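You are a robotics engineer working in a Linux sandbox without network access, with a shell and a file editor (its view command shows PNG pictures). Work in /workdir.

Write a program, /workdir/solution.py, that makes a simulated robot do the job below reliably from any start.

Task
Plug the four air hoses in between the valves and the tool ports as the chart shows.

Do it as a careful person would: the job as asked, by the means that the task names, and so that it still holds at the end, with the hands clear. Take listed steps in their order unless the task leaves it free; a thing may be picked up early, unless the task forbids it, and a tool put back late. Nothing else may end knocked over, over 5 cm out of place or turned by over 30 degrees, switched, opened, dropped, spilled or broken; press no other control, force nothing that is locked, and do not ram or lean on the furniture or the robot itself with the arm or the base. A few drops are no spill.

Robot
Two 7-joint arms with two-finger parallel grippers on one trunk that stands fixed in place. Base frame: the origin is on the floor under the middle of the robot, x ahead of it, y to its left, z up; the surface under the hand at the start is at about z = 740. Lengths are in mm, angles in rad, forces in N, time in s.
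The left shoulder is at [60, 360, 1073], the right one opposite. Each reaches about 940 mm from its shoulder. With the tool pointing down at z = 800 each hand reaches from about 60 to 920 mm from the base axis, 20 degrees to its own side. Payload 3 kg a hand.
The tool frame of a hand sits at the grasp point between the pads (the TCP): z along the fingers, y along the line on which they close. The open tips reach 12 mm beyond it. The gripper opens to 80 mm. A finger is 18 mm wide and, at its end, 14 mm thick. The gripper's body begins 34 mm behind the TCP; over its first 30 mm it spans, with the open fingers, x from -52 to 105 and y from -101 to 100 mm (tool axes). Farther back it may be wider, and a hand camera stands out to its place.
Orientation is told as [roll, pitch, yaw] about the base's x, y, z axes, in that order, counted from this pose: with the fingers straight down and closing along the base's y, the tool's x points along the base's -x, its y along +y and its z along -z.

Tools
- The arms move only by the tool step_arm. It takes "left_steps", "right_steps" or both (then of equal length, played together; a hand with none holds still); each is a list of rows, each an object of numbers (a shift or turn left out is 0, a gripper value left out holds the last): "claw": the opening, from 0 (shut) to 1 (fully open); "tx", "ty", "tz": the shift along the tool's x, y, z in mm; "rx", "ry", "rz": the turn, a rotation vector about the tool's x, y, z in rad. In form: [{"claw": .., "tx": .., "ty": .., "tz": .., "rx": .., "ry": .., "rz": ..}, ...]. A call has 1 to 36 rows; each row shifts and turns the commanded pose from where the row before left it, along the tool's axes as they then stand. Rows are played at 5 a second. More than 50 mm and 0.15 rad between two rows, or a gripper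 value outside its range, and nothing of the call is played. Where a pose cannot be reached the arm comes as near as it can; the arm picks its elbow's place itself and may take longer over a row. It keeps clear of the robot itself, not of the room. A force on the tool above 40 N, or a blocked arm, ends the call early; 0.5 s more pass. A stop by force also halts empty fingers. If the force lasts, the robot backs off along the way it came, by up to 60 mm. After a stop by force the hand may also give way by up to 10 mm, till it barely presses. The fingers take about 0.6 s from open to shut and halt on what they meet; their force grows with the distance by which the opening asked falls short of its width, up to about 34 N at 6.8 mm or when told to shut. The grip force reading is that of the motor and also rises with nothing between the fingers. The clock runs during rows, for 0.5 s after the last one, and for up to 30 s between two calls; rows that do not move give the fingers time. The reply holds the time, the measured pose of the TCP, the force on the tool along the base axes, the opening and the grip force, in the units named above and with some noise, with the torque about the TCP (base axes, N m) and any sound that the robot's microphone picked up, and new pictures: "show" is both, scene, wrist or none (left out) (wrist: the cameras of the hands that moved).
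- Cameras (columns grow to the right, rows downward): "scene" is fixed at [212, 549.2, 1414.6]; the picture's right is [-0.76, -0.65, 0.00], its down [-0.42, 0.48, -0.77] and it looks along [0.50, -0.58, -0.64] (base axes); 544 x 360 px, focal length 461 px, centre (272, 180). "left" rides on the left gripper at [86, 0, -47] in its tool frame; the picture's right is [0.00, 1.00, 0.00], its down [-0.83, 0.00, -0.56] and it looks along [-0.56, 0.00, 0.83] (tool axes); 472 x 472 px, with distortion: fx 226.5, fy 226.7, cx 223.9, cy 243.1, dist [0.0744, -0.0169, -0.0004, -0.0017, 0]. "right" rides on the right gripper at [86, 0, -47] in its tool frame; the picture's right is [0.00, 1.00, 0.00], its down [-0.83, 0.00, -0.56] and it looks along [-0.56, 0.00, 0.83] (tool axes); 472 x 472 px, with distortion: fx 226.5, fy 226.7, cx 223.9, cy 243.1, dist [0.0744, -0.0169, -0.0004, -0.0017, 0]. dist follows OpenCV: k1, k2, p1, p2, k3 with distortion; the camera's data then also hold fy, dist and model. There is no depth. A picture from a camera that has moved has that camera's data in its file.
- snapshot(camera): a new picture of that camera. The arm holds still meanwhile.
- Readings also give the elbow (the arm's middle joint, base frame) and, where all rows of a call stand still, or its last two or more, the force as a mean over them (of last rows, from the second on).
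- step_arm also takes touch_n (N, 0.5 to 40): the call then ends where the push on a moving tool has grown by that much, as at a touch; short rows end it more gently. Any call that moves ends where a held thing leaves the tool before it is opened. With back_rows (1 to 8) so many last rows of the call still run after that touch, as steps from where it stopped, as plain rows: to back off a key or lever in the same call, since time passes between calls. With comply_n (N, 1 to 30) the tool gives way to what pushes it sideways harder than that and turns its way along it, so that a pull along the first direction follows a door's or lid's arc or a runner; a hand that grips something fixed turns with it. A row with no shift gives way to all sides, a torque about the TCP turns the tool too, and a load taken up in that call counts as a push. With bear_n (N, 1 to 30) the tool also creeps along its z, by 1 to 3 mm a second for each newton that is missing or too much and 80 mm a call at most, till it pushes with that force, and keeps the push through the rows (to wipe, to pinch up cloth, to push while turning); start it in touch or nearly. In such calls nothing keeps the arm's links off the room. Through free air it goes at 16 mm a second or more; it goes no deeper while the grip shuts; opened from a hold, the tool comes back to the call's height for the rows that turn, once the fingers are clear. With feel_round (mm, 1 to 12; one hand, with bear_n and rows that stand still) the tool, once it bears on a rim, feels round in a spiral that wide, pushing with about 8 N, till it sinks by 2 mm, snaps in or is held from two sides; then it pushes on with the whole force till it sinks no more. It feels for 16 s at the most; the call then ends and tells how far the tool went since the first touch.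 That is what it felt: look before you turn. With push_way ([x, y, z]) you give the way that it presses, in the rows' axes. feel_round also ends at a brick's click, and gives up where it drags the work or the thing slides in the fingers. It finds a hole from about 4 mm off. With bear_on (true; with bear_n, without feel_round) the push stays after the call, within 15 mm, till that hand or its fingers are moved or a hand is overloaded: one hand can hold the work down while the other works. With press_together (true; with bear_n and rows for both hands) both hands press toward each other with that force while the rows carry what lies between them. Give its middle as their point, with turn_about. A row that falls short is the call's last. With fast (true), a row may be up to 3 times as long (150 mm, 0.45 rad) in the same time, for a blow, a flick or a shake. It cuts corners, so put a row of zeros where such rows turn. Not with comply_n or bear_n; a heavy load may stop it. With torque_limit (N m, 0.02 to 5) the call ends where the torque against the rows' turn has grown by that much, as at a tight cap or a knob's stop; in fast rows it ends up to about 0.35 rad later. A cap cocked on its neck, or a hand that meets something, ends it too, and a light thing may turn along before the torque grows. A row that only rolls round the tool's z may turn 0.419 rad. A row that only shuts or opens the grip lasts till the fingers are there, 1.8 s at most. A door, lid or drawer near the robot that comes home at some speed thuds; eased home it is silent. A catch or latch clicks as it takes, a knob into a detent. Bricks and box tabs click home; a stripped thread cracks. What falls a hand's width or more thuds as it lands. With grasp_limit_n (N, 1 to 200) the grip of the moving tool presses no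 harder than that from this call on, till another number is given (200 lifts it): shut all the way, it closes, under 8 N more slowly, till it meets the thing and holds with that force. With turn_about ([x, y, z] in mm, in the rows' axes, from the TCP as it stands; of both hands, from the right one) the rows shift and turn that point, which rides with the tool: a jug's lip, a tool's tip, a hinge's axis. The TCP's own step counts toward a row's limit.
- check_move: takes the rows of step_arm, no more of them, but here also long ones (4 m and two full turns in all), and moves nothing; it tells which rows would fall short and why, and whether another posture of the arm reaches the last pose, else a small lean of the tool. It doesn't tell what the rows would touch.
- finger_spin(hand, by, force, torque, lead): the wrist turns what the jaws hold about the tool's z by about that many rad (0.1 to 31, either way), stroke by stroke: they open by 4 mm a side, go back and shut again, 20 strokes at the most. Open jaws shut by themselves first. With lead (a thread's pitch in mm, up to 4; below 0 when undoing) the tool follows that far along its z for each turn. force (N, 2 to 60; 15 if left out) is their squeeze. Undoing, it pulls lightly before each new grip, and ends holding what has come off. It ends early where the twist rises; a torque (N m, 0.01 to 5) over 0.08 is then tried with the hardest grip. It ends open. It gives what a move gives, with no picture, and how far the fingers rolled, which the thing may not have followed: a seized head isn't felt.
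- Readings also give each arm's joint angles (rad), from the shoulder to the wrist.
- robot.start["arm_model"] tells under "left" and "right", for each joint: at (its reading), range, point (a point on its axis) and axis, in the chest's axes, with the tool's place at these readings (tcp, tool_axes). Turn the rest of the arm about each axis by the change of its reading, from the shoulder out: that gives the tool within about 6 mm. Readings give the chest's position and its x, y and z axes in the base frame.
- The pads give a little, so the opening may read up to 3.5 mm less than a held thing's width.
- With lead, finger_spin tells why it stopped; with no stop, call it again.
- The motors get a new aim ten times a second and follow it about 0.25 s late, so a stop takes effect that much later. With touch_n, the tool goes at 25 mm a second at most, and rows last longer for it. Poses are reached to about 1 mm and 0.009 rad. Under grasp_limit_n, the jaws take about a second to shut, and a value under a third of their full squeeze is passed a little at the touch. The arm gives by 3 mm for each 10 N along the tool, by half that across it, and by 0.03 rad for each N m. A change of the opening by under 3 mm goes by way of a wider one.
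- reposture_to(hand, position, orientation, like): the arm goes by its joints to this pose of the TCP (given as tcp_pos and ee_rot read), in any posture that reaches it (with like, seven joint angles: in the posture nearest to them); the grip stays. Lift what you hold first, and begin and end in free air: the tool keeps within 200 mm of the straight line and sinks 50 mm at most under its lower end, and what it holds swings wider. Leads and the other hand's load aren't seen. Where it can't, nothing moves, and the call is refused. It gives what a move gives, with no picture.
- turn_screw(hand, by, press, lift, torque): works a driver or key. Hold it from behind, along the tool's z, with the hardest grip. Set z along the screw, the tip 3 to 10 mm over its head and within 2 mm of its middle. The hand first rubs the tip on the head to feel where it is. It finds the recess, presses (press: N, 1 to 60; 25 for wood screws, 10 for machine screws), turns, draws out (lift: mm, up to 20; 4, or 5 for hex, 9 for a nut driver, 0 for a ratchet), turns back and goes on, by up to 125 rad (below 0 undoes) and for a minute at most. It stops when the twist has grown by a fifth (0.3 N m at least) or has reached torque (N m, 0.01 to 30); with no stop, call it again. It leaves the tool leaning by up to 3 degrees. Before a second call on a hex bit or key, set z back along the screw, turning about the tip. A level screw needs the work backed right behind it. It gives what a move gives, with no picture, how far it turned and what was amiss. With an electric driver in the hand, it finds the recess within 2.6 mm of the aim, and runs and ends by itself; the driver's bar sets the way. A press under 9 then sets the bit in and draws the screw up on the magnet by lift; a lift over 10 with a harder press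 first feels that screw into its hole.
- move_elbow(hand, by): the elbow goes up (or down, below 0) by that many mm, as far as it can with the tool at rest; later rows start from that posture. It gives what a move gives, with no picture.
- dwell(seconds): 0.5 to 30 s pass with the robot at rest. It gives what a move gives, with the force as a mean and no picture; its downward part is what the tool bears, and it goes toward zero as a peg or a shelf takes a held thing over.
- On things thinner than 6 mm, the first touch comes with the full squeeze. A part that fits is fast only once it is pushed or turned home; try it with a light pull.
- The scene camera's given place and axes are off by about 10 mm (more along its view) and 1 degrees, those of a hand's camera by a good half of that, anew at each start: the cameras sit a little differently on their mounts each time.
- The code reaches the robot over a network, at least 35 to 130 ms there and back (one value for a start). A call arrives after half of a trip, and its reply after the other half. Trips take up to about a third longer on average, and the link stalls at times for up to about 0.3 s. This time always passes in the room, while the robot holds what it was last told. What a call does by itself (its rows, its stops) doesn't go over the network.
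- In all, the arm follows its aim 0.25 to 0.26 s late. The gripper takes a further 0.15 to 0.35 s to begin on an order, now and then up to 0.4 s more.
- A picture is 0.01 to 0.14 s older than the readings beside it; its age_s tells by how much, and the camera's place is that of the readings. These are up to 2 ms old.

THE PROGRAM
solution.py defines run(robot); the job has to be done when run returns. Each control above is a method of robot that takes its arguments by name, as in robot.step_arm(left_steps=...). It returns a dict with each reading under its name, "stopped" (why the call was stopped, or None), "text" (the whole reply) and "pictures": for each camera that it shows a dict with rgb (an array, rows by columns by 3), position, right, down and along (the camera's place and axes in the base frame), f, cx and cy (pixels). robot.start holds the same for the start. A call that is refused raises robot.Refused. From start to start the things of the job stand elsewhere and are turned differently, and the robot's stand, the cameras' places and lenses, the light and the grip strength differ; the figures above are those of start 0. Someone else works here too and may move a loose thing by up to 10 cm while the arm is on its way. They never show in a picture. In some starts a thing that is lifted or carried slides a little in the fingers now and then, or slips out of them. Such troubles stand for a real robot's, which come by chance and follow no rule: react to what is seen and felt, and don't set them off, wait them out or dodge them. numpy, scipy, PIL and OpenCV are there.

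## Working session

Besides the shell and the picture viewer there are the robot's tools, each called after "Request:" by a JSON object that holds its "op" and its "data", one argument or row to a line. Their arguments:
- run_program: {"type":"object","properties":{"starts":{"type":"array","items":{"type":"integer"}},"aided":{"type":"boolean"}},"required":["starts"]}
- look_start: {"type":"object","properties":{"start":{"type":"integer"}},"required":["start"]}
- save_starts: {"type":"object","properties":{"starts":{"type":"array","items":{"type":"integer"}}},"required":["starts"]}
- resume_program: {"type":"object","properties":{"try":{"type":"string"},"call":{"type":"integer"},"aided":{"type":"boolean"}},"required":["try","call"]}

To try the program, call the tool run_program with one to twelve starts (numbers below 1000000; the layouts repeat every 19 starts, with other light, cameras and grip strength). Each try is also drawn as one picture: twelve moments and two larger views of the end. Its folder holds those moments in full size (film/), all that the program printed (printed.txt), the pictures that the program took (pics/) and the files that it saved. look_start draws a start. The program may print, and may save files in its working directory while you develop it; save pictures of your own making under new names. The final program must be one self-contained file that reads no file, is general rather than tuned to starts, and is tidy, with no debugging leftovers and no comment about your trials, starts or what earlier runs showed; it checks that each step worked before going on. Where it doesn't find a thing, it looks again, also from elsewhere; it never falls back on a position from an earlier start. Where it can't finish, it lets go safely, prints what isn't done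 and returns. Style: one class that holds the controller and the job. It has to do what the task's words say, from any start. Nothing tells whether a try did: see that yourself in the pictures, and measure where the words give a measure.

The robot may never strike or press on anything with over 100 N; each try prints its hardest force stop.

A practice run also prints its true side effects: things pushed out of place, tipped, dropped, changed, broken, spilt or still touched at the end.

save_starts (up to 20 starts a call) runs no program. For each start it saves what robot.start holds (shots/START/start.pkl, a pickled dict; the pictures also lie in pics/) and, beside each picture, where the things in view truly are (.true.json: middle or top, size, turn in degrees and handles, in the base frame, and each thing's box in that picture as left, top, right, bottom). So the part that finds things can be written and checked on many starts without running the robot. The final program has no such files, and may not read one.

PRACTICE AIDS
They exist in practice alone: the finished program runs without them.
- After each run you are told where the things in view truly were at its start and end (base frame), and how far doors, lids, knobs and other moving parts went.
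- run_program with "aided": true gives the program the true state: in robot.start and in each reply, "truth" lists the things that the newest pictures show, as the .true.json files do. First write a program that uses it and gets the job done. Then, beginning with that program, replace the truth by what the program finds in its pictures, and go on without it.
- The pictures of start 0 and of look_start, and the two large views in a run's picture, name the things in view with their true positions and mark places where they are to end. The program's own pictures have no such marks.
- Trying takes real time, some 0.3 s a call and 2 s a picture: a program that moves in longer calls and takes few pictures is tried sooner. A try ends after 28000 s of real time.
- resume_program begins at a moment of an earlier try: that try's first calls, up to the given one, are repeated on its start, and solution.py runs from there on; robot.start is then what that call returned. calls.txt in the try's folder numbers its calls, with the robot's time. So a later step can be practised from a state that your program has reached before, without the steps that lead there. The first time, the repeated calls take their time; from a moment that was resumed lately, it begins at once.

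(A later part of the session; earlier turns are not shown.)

```bash
cd /workdir
for r in 026* 027* 034* 035*; do :; done; cd runs; for r in 026* 027* 034* 035*; do echo $r $(grep -h "held #" $r/out.txt 2>/dev/null | sed 's/.*w=\([0-9.]*\) slid \([-0-9.]*\) err along \([-0-9.]*\) across \([-0-9.]*\) tilt \(.*\)/\2|\4|\5/' | tr '\n' ' '); done; grep -h SLIP 026*/out.txt 027*/out.txt 034*/out.txt 035*/out.txt | sed 's/array//g' | cut -c1-200; grep -h "bear_n': 4" 034*/out.txt | sed 's/.*F //' | tr '\n' ' '
```

```text
026_start0 [204] held #14 w=14.6 prior mid [ 7.7 0. 16.8] 48 fit [ 8. -1.5 16.8] 50 s=0.37 true mid [ 9.9 0.2 15.6] tilt 53 [205] held #15 w=14.8 prior mid [ 8.3 0. 16.2] 48 fit [ 6.6 1.2 15.9] 44 s=0.39 true mid [ 7.7 0.3 15.5] tilt 26 [218] held #16 w=14.8 prior mid [ 7.7 0. 16.8] 48 fit [ 4.5 -1.2 19.1] 49 s=0.32 true mid [ 9.3 -0. 16.2] tilt 5 [219] held #17 w=14.8 prior mid [ 8.3 0. 16.2] 48 fit [ 6.1 1.2 16.5] 45 s=0.33 true mid [ 8.5 0.5 15.2] tilt 1 [220] held #18 w=14.8 prior mid [ 8.3 0. 16.2] 48 fit [ 6. 1.1 16.7] 45 s=0.33 true mid [ 7.8 0.1 15.9] tilt 1 [252] held #19 w=14.8 prior mid [ 7.7 0. 16.8] 48 fit [ 7.7 1.4 16.5] 49 s=0.27 true mid [ 9.3 -0.5 16.1] tilt 5 [360] held #30 w=15.0 prior mid [ 7.7 0. 16.8] 48 fit [11.2 -1.5 13.9] 53 s=0.28 true mid [ 7.3 0.3 16.2] tilt 48 [362] held #31 w=14.5 prior mid [ 8.3 0. 16.2] 48 fit [ 8.7 0.6 19.8] 44 s=0.33 true mid [10.1 -0.2 19.4] tilt 20 [374] held #32 w=15.0 prior mid [ 7.7 0. 16.8] 48 fit [12.4 1.5 13. ] 51 s=0.27 true mid [ 7.8 0.4 15.9] tilt 1 [375] held #33 w=14.5 prior mid [ 8.3 0. 16.2] 48 fit [ 9.2 0.8 19.4] 45 s=0.37 true mid [ 9.7 0.2 19.4] tilt 0 [376] held #34 w=15.0 prior mid [ 7.7 0. 16.8] 48 fit [12.3 1.6 12.9] 52 s=0.27 true mid [ 7.8 0.4 15.9] tilt 1 [407] held #35 w=14.5 prior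 mid [ 8.3 0. 16.2] 48 fit [ 9.5 0.9 19.4] 45 s=0.40 true mid [ 9.5 -0.2 19.1] tilt 1 [542] held #49 w=14.6 prior mid [ 7.7 0. 16.8] 48 fit [11.6 1.3 15.7] 50 s=0.38 true mid [ 9.2 0.2 16.9] tilt 49 [543] held #50 w=14.8 prior mid [ 8.3 0. 16.2] 48 fit [ 9. -0.8 19.3] 44 s=0.31 true mid [ 7.8 -0.4 20.2] tilt 19 [556] held #51 w=14.6 prior mid [ 7.7 0. 16.8] 48 fit [ 7.6 0.9 17.7] 49 s=0.44 true mid [ 8.5 -0. 17. ] tilt 2 [557] held #52 w=14.8 prior mid [ 8.3 0. 16.2] 48 fit [12.1 -1.4 16.2] 39 s=0.45 true mid [ 7.9 -0.2 20.5] tilt 2 [558] held #53 w=14.6 prior mid [ 7.7 0. 16.8] 48 fit [ 7.5 0.9 17.8] 49 s=0.45 true mid [ 8.5 -0. 17. ] tilt 2 [596] held #54 w=14.7 prior mid [ 8.3 0. 16.2] 48 fit [11.4 -1.4 16.6] 41 s=0.44 true mid [ 8.1 0.2 20. ] tilt 1 [681] held #62 w=14.8 prior mid [ 7.7 0. 16.8] 48 fit [ 8. 0.6 16.2] 51 s=0.37 true mid [ 8.4 -0.3 15.4] tilt 55 [682] held #63 w=14.9 prior mid [ 8.3 0. 16.2] 48 fit [ 0.6 0.8 19.9] 42 s=0.31 true mid [ 8.5 0.5 15. ] tilt 20 [754] held #68 w=14.9 prior mid [ 8.3 0. 16.2] 48 fit [ 9.9 -0.5 13.6] 44 s=0.29 true mid [ 9.3 0.4 14.9] tilt 48 [755] held #69 w=15.0 prior mid [ 8.3 0. 16.2] 48 fit [ 6.6 1. 16.5] 48 s=0.36 true mid [ 8. 0.6 15.6] tilt 21 [768] held #70 w=14.9 prior mid [ 8.3 0. 16.2] 48 fit [ 8.6 1.5 15.2] 49 s=0.42 true mid [ 9. 0.5 15.5] tilt 1 [770] held #71 w=14.7 prior mid [ 8.3 0. 16.2] 48 fit [ 1.2 0.9 19.1] 42 s=0.29 true mid [ 8.8 0.3 15.3] tilt 2 [771] held #72 w=14.7 prior mid [ 8.3 0. 16.2] 48 fit [-2.3 1. 20.6] 37 s=0.29 true mid [ 8.8 0.3 15.3] tilt 2 [799] held #73 w=14.9 prior mid [ 8.3 0. 16.2] 48 fit [ 7.8 0.8 15.5] 48 s=0.40 true mid [ 9.3 -0.1 14.9] tilt 1
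027_start1 [216] held #27 w=14.7 prior mid [ 7.7 0. 16.8] 48 fit [ 7.7 1. 16.1] 47 s=0.39 true mid [ 7.5 -0.4 16.1] tilt 49 [217] held #28 w=14.9 prior mid [ 8.3 0. 16.2] 48 fit [ 7.2 -1.8 17.2] 44 s=0.38 true mid [ 8.5 0.5 16.2] tilt 21 [229] held #29 w=14.7 prior mid [ 7.7 0. 16.8] 48 fit [ 8. 1.5 15.6] 47 s=0.33 true mid [ 7.8 0.4 16. ] tilt 1 [230] held #30 w=14.9 prior mid [ 8.3 0. 16.2] 48 fit [ 8.4 -1.4 16.2] 46 s=0.34 true mid [ 8.6 -0.2 16.1] tilt 0 [232] held #31 w=14.9 prior mid [ 8.3 0. 16.2] 48 fit [ 2. 0.4 21.9] 47 s=0.28 true mid [ 8.6 -0.2 16.1] tilt 0 [265] held #32 w=14.7 prior mid [ 7.7 0. 16.8] 48 fit [ 7.8 1.2 16.1] 48 s=0.37 true mid [ 7.9 -0.1 17.2] tilt 1 [412] held #47 w=14.7 prior mid [ 8.3 0. 16.2] 48 fit [ 8.2 1. 16.1] 47 s=0.28 true mid [ 7.7 0.5 16.5] tilt 48 [413] held #48 w=15.1 prior mid [ 8.3 0. 16.2] 48 fit [ 9.5 -2. 16.1] 47 s=0.34 true mid [ 9.7 -0.5 15.8] tilt 20 [425] held #49 w=14.6 prior mid [ 8.3 0. 16.2] 48 fit [ 8.2 1.4 15.9] 45 s=0.30 true mid [ 8. 0.3 16.9] tilt 0 [426] held #50 w=15.1 prior mid [ 8.3 0. 16.2] 48 fit [13.4 -0.9 13.5] 58 s=0.34 true mid [ 9.4 0.3 15.3] tilt 1 [428] held #51 w=14.6 prior mid [ 8.3 0. 16.2] 48 fit [ 8.2 1.3 15.9] 45 s=0.30 true mid [ 8.1 0.3 16.9] tilt 0 [462] held #52 w=15.0 prior mid [ 8.3 0. 16.2] 48 fit [ 9. -1.3 15.6] 49 s=0.34 true mid [ 9.4 -0.6 16.3] tilt 1 [645] held #72 w=14.9 prior mid [ 7.7 0. 16.8] 48 fit [ 4.8 -1.6 17.4] 46 s=0.38 true mid [ 7.3 0.4 15.4] tilt 51 [646] held #73 w=14.5 prior mid [ 8.3 0. 16.2] 48 fit [ 4.1 -0.1 21.8] 48 s=0.28 true mid [ 6.4 -0.9 20.7] tilt 8 [659] held #74 w=14.9 prior mid [ 7.7 0. 16.8] 48 fit [ 6.2 -1.2 16.5] 51 s=0.41 true mid [ 7.3 -0. 15.3] tilt 3 [660] held #75 w=14.5 prior mid [ 8.3 0. 16.2] 48 fit [ 6.3 0.9 20.6] 47 s=0.43 true mid [ 5.9 0.4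 20.7] tilt 0 [662] held #76 w=14.9 prior mid [ 7.7 0. 16.8] 48 fit [ 6.2 -1.3 16.6] 51 s=0.40 true mid [ 7.3 -0. 15.3] tilt 3 [692] held #77 w=14.6 prior mid [ 8.3 0. 16.2] 48 fit [ 6.1 0.5 20.4] 48 s=0.41 true mid [ 6.4 0.2 20.9] tilt 0 [846] held #92 w=14.7 prior mid [ 7.7 0. 16.8] 48 fit [ 5. -1.5 15.2] 45 s=0.39 true mid [ 5.6 -0.5 14.8] tilt 49 [847] held #93 w=14.7 prior mid [ 8.3 0. 16.2] 48 fit [ 8.5 1.5 16. ] 45 s=0.25 true mid [ 9.6 0.2 16.9] tilt 19 [859] held #94 w=14.7 prior mid [ 7.7 0. 16.8] 48 fit [ 4.6 -1.7 15.9] 47 s=0.28 true mid [ 5.3 -0.2 15.1] tilt 1 [860] held #95 w=14.6 prior mid [ 8.3 0. 16.2] 48 fit [11.2 -0.5 13.9] 45 s=0.36 true mid [ 9.3 0.1 16.9] tilt 0 [861] held #96 w=14.7 prior mid [ 7.7 0. 16.8] 48 fit [ 8.8 -1.6 13.2] 52 s=0.29 true mid [ 5.3 -0.2 15.1] tilt 1 [891] held #97 w=14.6 prior mid [ 8.3 0. 16.2] 48 fit [ 9.4 -0.3 15.1] 47 s=0.35 true mid [ 8.7 -0.4 17. ] tilt 0
027_start2 [186] held #23 w=15.0 prior mid [ 7.7 0. 16.8] 48 fit [ 4.2 -1.2 16.5] 49 s=0.36 true mid [ 6.7 0.3 15.3] tilt 51 [187] held #24 w=14.7 prior mid [ 8.3 0. 16.2] 48 fit [ 7.6 0.7 18. ] 45 s=0.35 true mid [ 7.6 0. 17.4] tilt 20 [200] held #25 w=15.0 prior mid [ 7.7 0. 16.8] 48 fit [ 4.5 1.3 16.1] 44 s=0.29 true mid [ 7. 0.1 15.4] tilt 3 [202] held #26 w=14.5 prior mid [ 8.3 0. 16.2] 48 fit [ 7. -0. 18.9] 47 s=0.36 true mid [ 8.1 0.4 17.5] tilt 1 [203] held #27 w=14.5 prior mid [ 8.3 0. 16.2] 48 fit [ 9. 0.8 16.6] 44 s=0.36 true mid [ 8.1 0.4 17.5] tilt 1 [236] held #28 w=15.0 prior mid [ 7.7 0. 16.8] 48 fit [ 0.3 0.5 19.3] 41 s=0.30 true mid [ 6.9 0.2 14.8] tilt 3 [398] held #43 w=14.8 prior mid [ 7.7 0. 16.8] 48 fit [ 4.1 0.9 17.9] 47 s=0.31 true mid [ 6.7 0.3 16.5] tilt 49 [399] held #44 w=15.1 prior mid [ 8.3 0. 16.2] 48 fit [ 7.7 0.5 17.4] 45 s=0.32 true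 mid [ 8.2 -0. 16.9] tilt 20 [412] held #45 w=14.8 prior mid [ 7.7 0. 16.8] 48 fit [ 3.6 1.1 18.5] 46 s=0.27 true mid [ 7. 0. 16.9] tilt 2 [414] held #46 w=15.1 prior mid [ 8.3 0. 16.2] 48 fit [ 8.7 1.2 16.9] 49 s=0.39 true mid [ 8.8 -0.7 16.5] tilt 1 [415] held #47 w=14.8 prior mid [ 7.7 0. 16.8] 48 fit [ 4.9 1.2 17.8] 47 s=0.28 true mid [ 7. 0. 16.9] tilt 2 [445] held #48 w=15.1 prior mid [ 8.3 0. 16.2] 48 fit [ 7.5 1. 17.5] 50 s=0.40 true mid [ 8.4 -0.3 17. ] tilt 0 [603] held #63 w=14.9 prior mid [ 7.7 0. 16.8] 48 fit [ 4.7 -0.1 20.9] 49 s=0.37 true mid [ 8.7 0.4 16.3] tilt 49 [604] held #64 w=14.8 prior mid [ 8.3 0. 16.2] 48 fit [ 7.1 0.7 17.6] 45 s=0.26 true mid [ 9.6 0.5 15.1] tilt 20 [618] held #65 w=14.9 prior mid [ 7.7 0. 16.8] 48 fit [ 9.9 1.2 16.3] 54 s=0.37 true mid [ 8.2 0.3 16.2] tilt 2 [619] held #66 w=14.8 prior mid [ 8.3 0. 16.2] 48 fit [ 9.9 -1.5 15.4] 46 s=0.40 true mid [ 9.5 -0.1 15.2] tilt 0 [620] held #67 w=14.9 prior mid [ 7.7 0. 16.8] 48 fit [ 9.8 1.1 16.5] 54 s=0.39 true mid [ 8.2 0.3 16.2] tilt 2 [658] held #68 w=14.8 prior mid [ 8.3 0. 16.2] 48 fit [10. -1.4 15.6] 46 s=0.43 true mid [10.3 0.3 15.5] tilt 0 [749] held #76 w=14.7 prior mid [ 7.7 0. 16.8] 48 fit [ 5. -0.2 18.5] 46 s=0.36 true mid [ 7. -0.4 15.4] tilt 49 [750] held #77 w=15.4 prior mid [ 8.3 0. 16.2] 48 fit [ 5.3 0.9 18.1] 46 s=0.29 true mid [ 7.2 -0.1 15.8] tilt 19 [763] held #78 w=14.7 prior mid [ 7.7 0. 16.8] 48 fit [ 6.7 0.5 15.5] 48 s=0.31 true mid [ 6.9 -0.2 15.8] tilt 1 [765] held #79 w=15.3 prior mid [ 8.3 0. 16.2] 48 fit [ 6.3 0.5 16.5] 47 s=0.43 true mid [ 7.3 -0.6 16. ] tilt 1 [766] held #80 w=14.7 prior mid [ 7.7 0. 16.8] 48 fit [ 6.5 0.5 15.5] 47 s=0.32 true mid [ 6.9 -0.2 15.8] tilt 1 [795] held #81 w=15.3 prior mid [ 8.3 0. 16.2] 48 fit [ 5.9 0.6 16.5] 48 s=0.41 true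 mid [ 7.4 0.1 15.9] tilt 1
027_start3 [1289] held #135 w=14.5 prior mid [ 7.7 0. 16.8] 48 fit [ 6.2 0.5 16.4] 49 s=0.37 true mid [ 8.1 -0.2 16.3] tilt 50 [1290] held #136 w=14.6 prior mid [ 8.3 0. 16.2] 48 fit [ 8.3 -1.1 22.5] 46 s=0.42 true mid [ 8.6 0.1 22. ] tilt 24 [1303] held #137 w=14.5 prior mid [ 7.7 0. 16.8] 48 fit [ 4.1 1.2 17.7] 46 s=0.29 true mid [ 7.6 0.1 16. ] tilt 3 [1304] held #138 w=14.6 prior mid [ 8.3 0. 16.2] 48 fit [11.2 -0.8 19.7] 44 s=0.37 true mid [ 8.9 -0. 22. ] tilt 1 [1306] held #139 w=14.6 prior mid [ 8.3 0. 16.2] 48 fit [ 9.8 -0.4 21.3] 45 s=0.37 true mid [ 8.9 -0. 22. ] tilt 1 [1314] held #140 w=14.6 prior mid [ 8.3 0. 16.2] 48 fit [ 6.9 -0.5 24.2] 48 s=0.37 true mid [ 8.6 -0.4 22.2] tilt 0 [1341] held #141 w=14.6 prior mid [ 8.3 0. 16.2] 48 fit [13.5 -0.9 16.3] 44 s=0.41 true mid [ 9.8 0.5 19.8] tilt 0 [1358] held #142 w=14.6 prior mid [ 8.3 0. 16.2] 48 fit [ 9.2 -1.6 20.2] 52 s=0.35 true mid [10. -0.1 19.6] tilt 10 [1365] held #143 w=14.5 prior mid [ 7.7 0. 16.8] 48 fit [ 0.1 1.1 18.4] 29 s=0.30 true mid [ 7.9 0.2 15.9] tilt 3 [1366] held #144 w=14.8 prior mid [ 8.3 0. 16.2] 48 fit [10.6 -1.3 18.8] 50 s=0.39 true mid [ 9.5 -0.4 20.1] tilt 4 [1375] held #145 w=14.5 prior mid [ 7.7 0. 16.8] 48 fit [ 2.7 1.1 18.3] 43 s=0.28 true mid [ 7.9 0.2 15.8] tilt 2 [1376] held #146 w=14.8 prior mid [ 8.3 0. 16.2] 48 fit [ 9.4 -0.3 20.4] 51 s=0.41 true mid [ 9.4 -0.1 20.5] tilt 5 [1377] held #147 w=14.8 prior mid [ 8.3 0. 16.2] 48 fit [ 8.9 -0.3 20.9] 51 s=0.40 true mid [ 9.4 -0.1 20.5] tilt 5 [1412] held #148 w=14.5 prior mid [ 7.7 0. 16.8] 48 fit [-1. 1.1 21.1] 43 s=0.28 true mid [ 7.5 -0.2 15.7] tilt 3 [1526] held #159 w=14.7 prior mid [ 7.7 0. 16.8] 48 fit [ 5.8 0.2 16. ] 50 s=0.35 true mid [ 6.5 0.3 15.8] tilt 48 [1528] held #160 w=14.6 prior mid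 [ 8.3 0. 16.2] 48 fit [ 3.9 -1.3 18.4] 47 s=0.34 true mid [ 5.1 -0. 17.7] tilt 19 [1540] held #161 w=14.7 prior mid [ 7.7 0. 16.8] 48 fit [ 3.3 1.2 18. ] 45 s=0.28 true mid [ 6.6 -0.1 16.5] tilt 1 [1542] held #162 w=14.5 prior mid [ 8.3 0. 16.2] 48 fit [ 4.2 -1.1 18.2] 48 s=0.30 true mid [ 5.8 0.1 17.5] tilt 1 [1543] held #163 w=14.7 prior mid [ 7.7 0. 16.8] 48 fit [10.5 1.4 13.5] 52 s=0.29 true mid [ 6.6 -0.1 16.5] tilt 1 [1577] held #164 w=14.5 prior mid [ 8.3 0. 16.2] 48 fit [ 2.6 -0.8 19.2] 48 s=0.27 true mid [ 5.9 0.1 17.5] tilt 1 [1655] held #172 w=14.7 prior mid [ 7.7 0. 16.8] 48 fit [ 6.7 -1.2 16.8] 48 s=0.32 true mid [ 7.7 -0.1 15.4] tilt 49 [1656] held #173 w=14.9 prior mid [ 8.3 0. 16.2] 48 fit [ 4.5 0.9 18.3] 47 s=0.33 true mid [ 7.6 -0.1 16.1] tilt 24 [1669] held #174 w=14.7 prior mid [ 7.7 0. 16.8] 48 fit [ 4.6 0.5 18.1] 49 s=0.38 true mid [ 7.4 -0.3 16.8] tilt 1 [1670] held #175 w=14.9 prior mid [ 8.3 0. 16.2] 48 fit [ 9. 0.2 14.5] 42 s=0.38 true mid [ 7.8 0.5 16.7] tilt 1 [1672] held #176 w=14.7 prior mid [ 7.7 0. 16.8] 48 fit [ 5.2 1. 17.6] 50 s=0.38 true mid [ 7.4 -0.2 16.8] tilt 1 [1706] held #177 w=14.9 prior mid [ 8.3 0. 16.2] 48 fit [ 9.7 0. 14.2] 42 s=0.38 true mid [ 7.8 0.2 16.2] tilt 1 [1866] held #192 w=14.8 prior mid [ 7.7 0. 16.8] 48 fit [ 7.8 -1.4 16.8] 47 s=0.34 true mid [ 7.7 0.5 16.6] tilt 49 [1867] held #193 w=15.1 prior mid [ 8.3 0. 16.2] 48 fit [ 6.7 0.8 19.5] 48 s=0.32 true mid [ 9. 0.1 17.8] tilt 19 [1878] held #194 w=14.8 prior mid [ 7.7 0. 16.8] 48 fit [ 7.9 -0.9 16.6] 48 s=0.34 true mid [ 7.4 0.1 16.6] tilt 2 [1879] held #195 w=15.1 prior mid [ 8.3 0. 16.2] 48 fit [ 8.5 -0. 17.6] 46 s=0.43 true mid [ 8.9 0.3 18.2] tilt 0 [1880] held #196 w=14.8 prior mid [ 7.7 0. 16.8] 48 fit [ 8.1 -1. 16.5] 48 s=0.34 true mid [ 7.5 0.1 16.7] tilt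 2 [1908] held #197 w=15.1 prior mid [ 8.3 0. 16.2] 48 fit [11.7 0.1 14.5] 43 s=0.36 true mid [ 9. 0.6 17.2] tilt 0
027_start4 [334] held #39 w=14.9 prior mid [ 7.7 0. 16.8] 48 fit [ 7.9 0.9 15.5] 49 s=0.39 true mid [ 8.8 0.4 15.3] tilt 53 [335] held #40 w=15.2 prior mid [ 8.3 0. 16.2] 48 fit [ 1.8 0.4 19.8] 45 s=0.31 true mid [ 3.7 -0.1 17.8] tilt 26 [399] held #45 w=15.2 prior mid [ 8.3 0. 16.2] 48 fit [ 1.8 -0.1 20.8] 45 s=0.36 true mid [ 3.8 -0.2 18.3] tilt 47 [400] held #46 w=15.0 prior mid [ 8.3 0. 16.2] 48 fit [ 0.4 0.7 22.8] 45 s=0.37 true mid [ 3.8 0.2 19.5] tilt 20 [412] held #47 w=15.2 prior mid [ 8.3 0. 16.2] 48 fit [ 4. 1. 17.7] 46 s=0.33 true mid [ 3.7 -0.7 18.6] tilt 0 [413] held #48 w=15.0 prior mid [ 8.3 0. 16.2] 48 fit [12.3 1.1 15.7] 55 s=0.28 true mid [ 4.3 -0. 20.1] tilt 1 [415] held #49 w=15.2 prior mid [ 8.3 0. 16.2] 48 fit [ 3.8 1.6 17.9] 46 s=0.34 true mid [ 4.3 -0.4 17.9] tilt 0 [449] held #50 w=15.0 prior mid [ 8.3 0. 16.2] 48 fit [12.6 1.2 15. ] 49 s=0.31 true mid [ 4.1 -0.2 20. ] tilt 1 [574] held #61 w=15.0 prior mid [ 7.7 0. 16.8] 48 fit [ 7.1 0.8 15.3] 50 s=0.35 true mid [ 7.4 -0.1 15.6] tilt 52 [575] held #62 w=15.0 prior mid [ 8.3 0. 16.2] 48 fit [ 5.4 1. 18.2] 45 s=0.30 true mid [ 6.9 0. 17.4] tilt 20 [587] held #63 w=15.0 prior mid [ 7.7 0. 16.8] 48 fit [10.1 1.4 14.4] 51 s=0.31 true mid [ 7.4 0.2 15.9] tilt 4 [588] held #64 w=15.0 prior mid [ 8.3 0. 16.2] 48 fit [ 9.5 1.4 15.6] 52 s=0.32 true mid [ 6.8 -0.4 17.2] tilt 1 [590] held #65 w=15.0 prior mid [ 7.7 0. 16.8] 48 fit [10. 1.4 14.3] 51 s=0.31 true mid [ 7.3 0.2 15.8] tilt 4 [621] held #66 w=14.9 prior mid [ 8.3 0. 16.2] 48 fit [ 8.4 1.2 16.5] 50 s=0.35 true mid [ 7.5 -0.2 16.4] tilt 4 [764] held #80 w=14.6 prior mid [ 7.7 0. 16.8] 48 fit [ 6.2 -0.1 17.9] 51 s=0.38 true mid [ 6.7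 -0.5 15.4] tilt 50 [765] held #81 w=15.4 prior mid [ 8.3 0. 16.2] 48 fit [ 6.7 0.9 16.6] 46 s=0.36 true mid [ 9.4 -0.5 14.6] tilt 22 [778] held #82 w=15.4 prior mid [ 7.7 0. 16.8] 48 fit [ 6.3 1.2 16.4] 51 s=0.44 true mid [ 6.5 0.3 15.6] tilt 3 [779] held #83 w=15.3 prior mid [ 8.3 0. 16.2] 48 fit [ 8.8 -0.4 14.6] 46 s=0.42 true mid [ 9. -0.1 15. ] tilt 0 [780] held #84 w=15.4 prior mid [ 7.7 0. 16.8] 48 fit [ 6.2 1.2 16.4] 51 s=0.44 true mid [ 6.5 0.3 15.6] tilt 3 [818] held #85 w=15.3 prior mid [ 8.3 0. 16.2] 48 fit [ 9.2 -0.4 14.6] 46 s=0.43 true mid [ 8.9 -0.2 14.6] tilt 0 [968] held #100 w=15.1 prior mid [ 7.7 0. 16.8] 48 fit [ 6.5 -0. 17.8] 49 s=0.39 true mid [ 6.5 0.3 16.5] tilt 49 [969] held #101 w=15.2 prior mid [ 8.3 0. 16.2] 48 fit [ 7.8 0.8 18.4] 46 s=0.37 true mid [10.1 -0.4 17.6] tilt 20 [981] held #102 w=15.1 prior mid [ 7.7 0. 16.8] 48 fit [ 7.7 1.1 15.1] 46 s=0.31 true mid [ 6.6 -0.3 16.9] tilt 1 [982] held #103 w=15.2 prior mid [ 8.3 0. 16.2] 48 fit [ 9.2 0.6 16.5] 46 s=0.45 true mid [ 9.2 0.1 16.8] tilt 1 [983] held #104 w=15.1 prior mid [ 7.7 0. 16.8] 48 fit [ 7.8 1.1 15.1] 46 s=0.31 true mid [ 6.6 -0.3 16.9] tilt 1 [1013] held #105 w=15.2 prior mid [ 8.3 0. 16.2] 48 fit [10.2 0.9 15.8] 50 s=0.42 true mid [10.4 -0.4 15.3] tilt 3
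027_start5
027_start9
034_start10 0.5|1.1|0 -0.5|0.8|3 -0.5|0.1|1 1.0|0.0|0 -1.5|1.4|0 0.0|0.7|2 1.0|0.9|0 0.0|1.0|1
034_start4 3.0|1.1|2 0.5|2.6|1 1.0|-0.2|1 0.5|1.4|7
034_start6 1.0|0.5|1 -2.0|-1.2|0 -1.5|0.6|1 1.0|2.9|2 -1.5|-0.1|1 0.5|2.4|4 -1.5|-0.4|5 1.0|-1.0|1
034_start7 0.0|0.7|1 -1.5|1.0|3 0.0|0.4|1 0.0|1.2|1 0.0|0.9|0 -2.5|0.1|1 0.5|2.1|1 -1.5|1.6|0
034_start8 -3.0|-1.9|2 -2.5|-0.1|7 0.0|0.3|1 -1.5|2.2|5 -1.5|0.3|2 0.0|-2.1|1 1.0|2.4|1 1.0|-1.2|0
034_start9 0.0|1.8|1 -1.5|2.1|11 -1.5|5.8|8 0.0|-2.7|10 1.0|-3.1|2 -1.0|-3.9|0 0.0|0.9|3
035_start6 -1.0|0.6|1 1.5|-1.2|1 -3.0|0.1|3 -2.0|2.2|1 0.0|-0.2|1
[105] SLIP {'right': (([ 667.3, -284.1,  890.3]), 0.1, [-0.9, 0.0, 2.4])} stopped in row 12 (right hand): the held thing left the tool; the commanded pose is now the measured one thud
[482] SLIP {'left': (([632.1, 220.5, 832.5]), 0.0, [-0.4, -0.2, 0.9])} stopped in row 8 (left hand): the held thing left the tool; the commanded pose is now the measured one snap
[689] SLIP {'left': (([ 763.6,   70.6, 1085.4]), 0.2, [1.1, 0.1, 0.3]), 'right': (([ 595. ,  -19.2, 1105.9]), 14.9, [-0.2, -0.1, -0.3])} stopped in row 27 (left hand): the held thing left the tool; th
[346] SLIP {'left': (([647.9,  47.6, 852.4]), 15.2, [0.6, -0.2, 0.7]), 'right': (([743.9, -65.6, 873. ]), 5.2, [0.0, 0.1, 0.1])} None None
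[809] SLIP {'left': (([ 760. ,  291.9, 1083.8]), 0.3, [-0.9, -0.4, 0.4]), 'right': (([ 611.8,  157.6, 1130.3]), 13.9, [-0.3, -1.3, 1.1])} stopped in row 9 (left hand): the held thing left the tool; th
[850] SLIP {'left': (([ 726.6,  261.8, 1078.7]), 15.0, [-0.5, 0.4, 0.1]), 'right': (([ 577.9,  129.1, 1130.2]), 0.0, [-0.1, -0.2, 0.2])} stopped in row 11 (right hand): the held thing left the tool; t
[354] SLIP {'left': (([ 649.9, -291.2, 1066.8]), 0.0, [-0.2, -0.2, 2.3]), 'right': (([ 720.1, -412.1, 1110.8]), 14.7, [-0.2, -0.5, -0.6])} stopped in row 9 (left hand): the held thing left the tool; t
[767] SLIP {'left': (([291.4, 580. , 973.2]), 26.5, [0.1, -0.3, 0.1])} None snap
[852] SLIP {'left': (([ 679.5,  172.7, 1084.5]), 0.2, [0.0, -2.7, 0.6]), 'right': (([ 707.5,   -1.1, 1082.9]), 14.8, [-0.1, -1.6, -0.9])} stopped in row 24 (left hand): the held thing left the tool; t
[-0.8, 0.0, -3.7]   [-5.3, -3.9, -3.1]   [4.8, 1.7, -5.2]   [-3.9, 3.0, -3.2]   [-1.4, -0.9, -4.1]   [-0.7, 1.3, -3.9]   [-1.3, -1.1, -3.3]   [-1.4, 0.4, -1.4]   [-1.0, 1.2, -5.0]   [-0.9, -0.1, -4.2]   [-0.4, 1.5, -5.9]   [-1.8, -1.2, -4.0]   [0.0, 0.6, -1.5]   [-0.3, -1.6, -5.0]   [-0.4, -1.1, -6.8]   [-1.5, 0.8, -1.7]   [-2.1, 1.0, -6.6]   [0.3, -1.1, -4.9]   [-1.2, 1.0, -4.1]   [-1.4, -0.4, -4.0]   [-2.2, -2.1, -3.8]   [-1.8, -1.2, -3.0]   [-1.1, -1.8, -4.1]   [-2.6, 1.9, -4.6]   [-1.6, -0.5, -4.0]   [-0.2, 1.5, -4.4]   [-1.6, -1.4, -4.6]   [-1.8, 0.3, -2.0]   [2.2, 1.6, -4.4]   [-2.6, -3.8, -5.3]   [-4.3, -0.8, -2.5]   [-1.3, 1.4, -3.3]   [-4.5, 0.7, -3.9]   [2.5, 2.0, -4.4]   [-1.5, -0.7, -4.0]   [-0.5, 0.1, -4.8]   [-0.2, 1.6, -4.4]   [-1.0, 0.2, -0.6]   [-3.3, -4.3, -3.1]   [-1.0, -1.7, -1.5]   [-0.5, 0.3, -4.9]   [-1.9, 0.1, -4.7]   
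```

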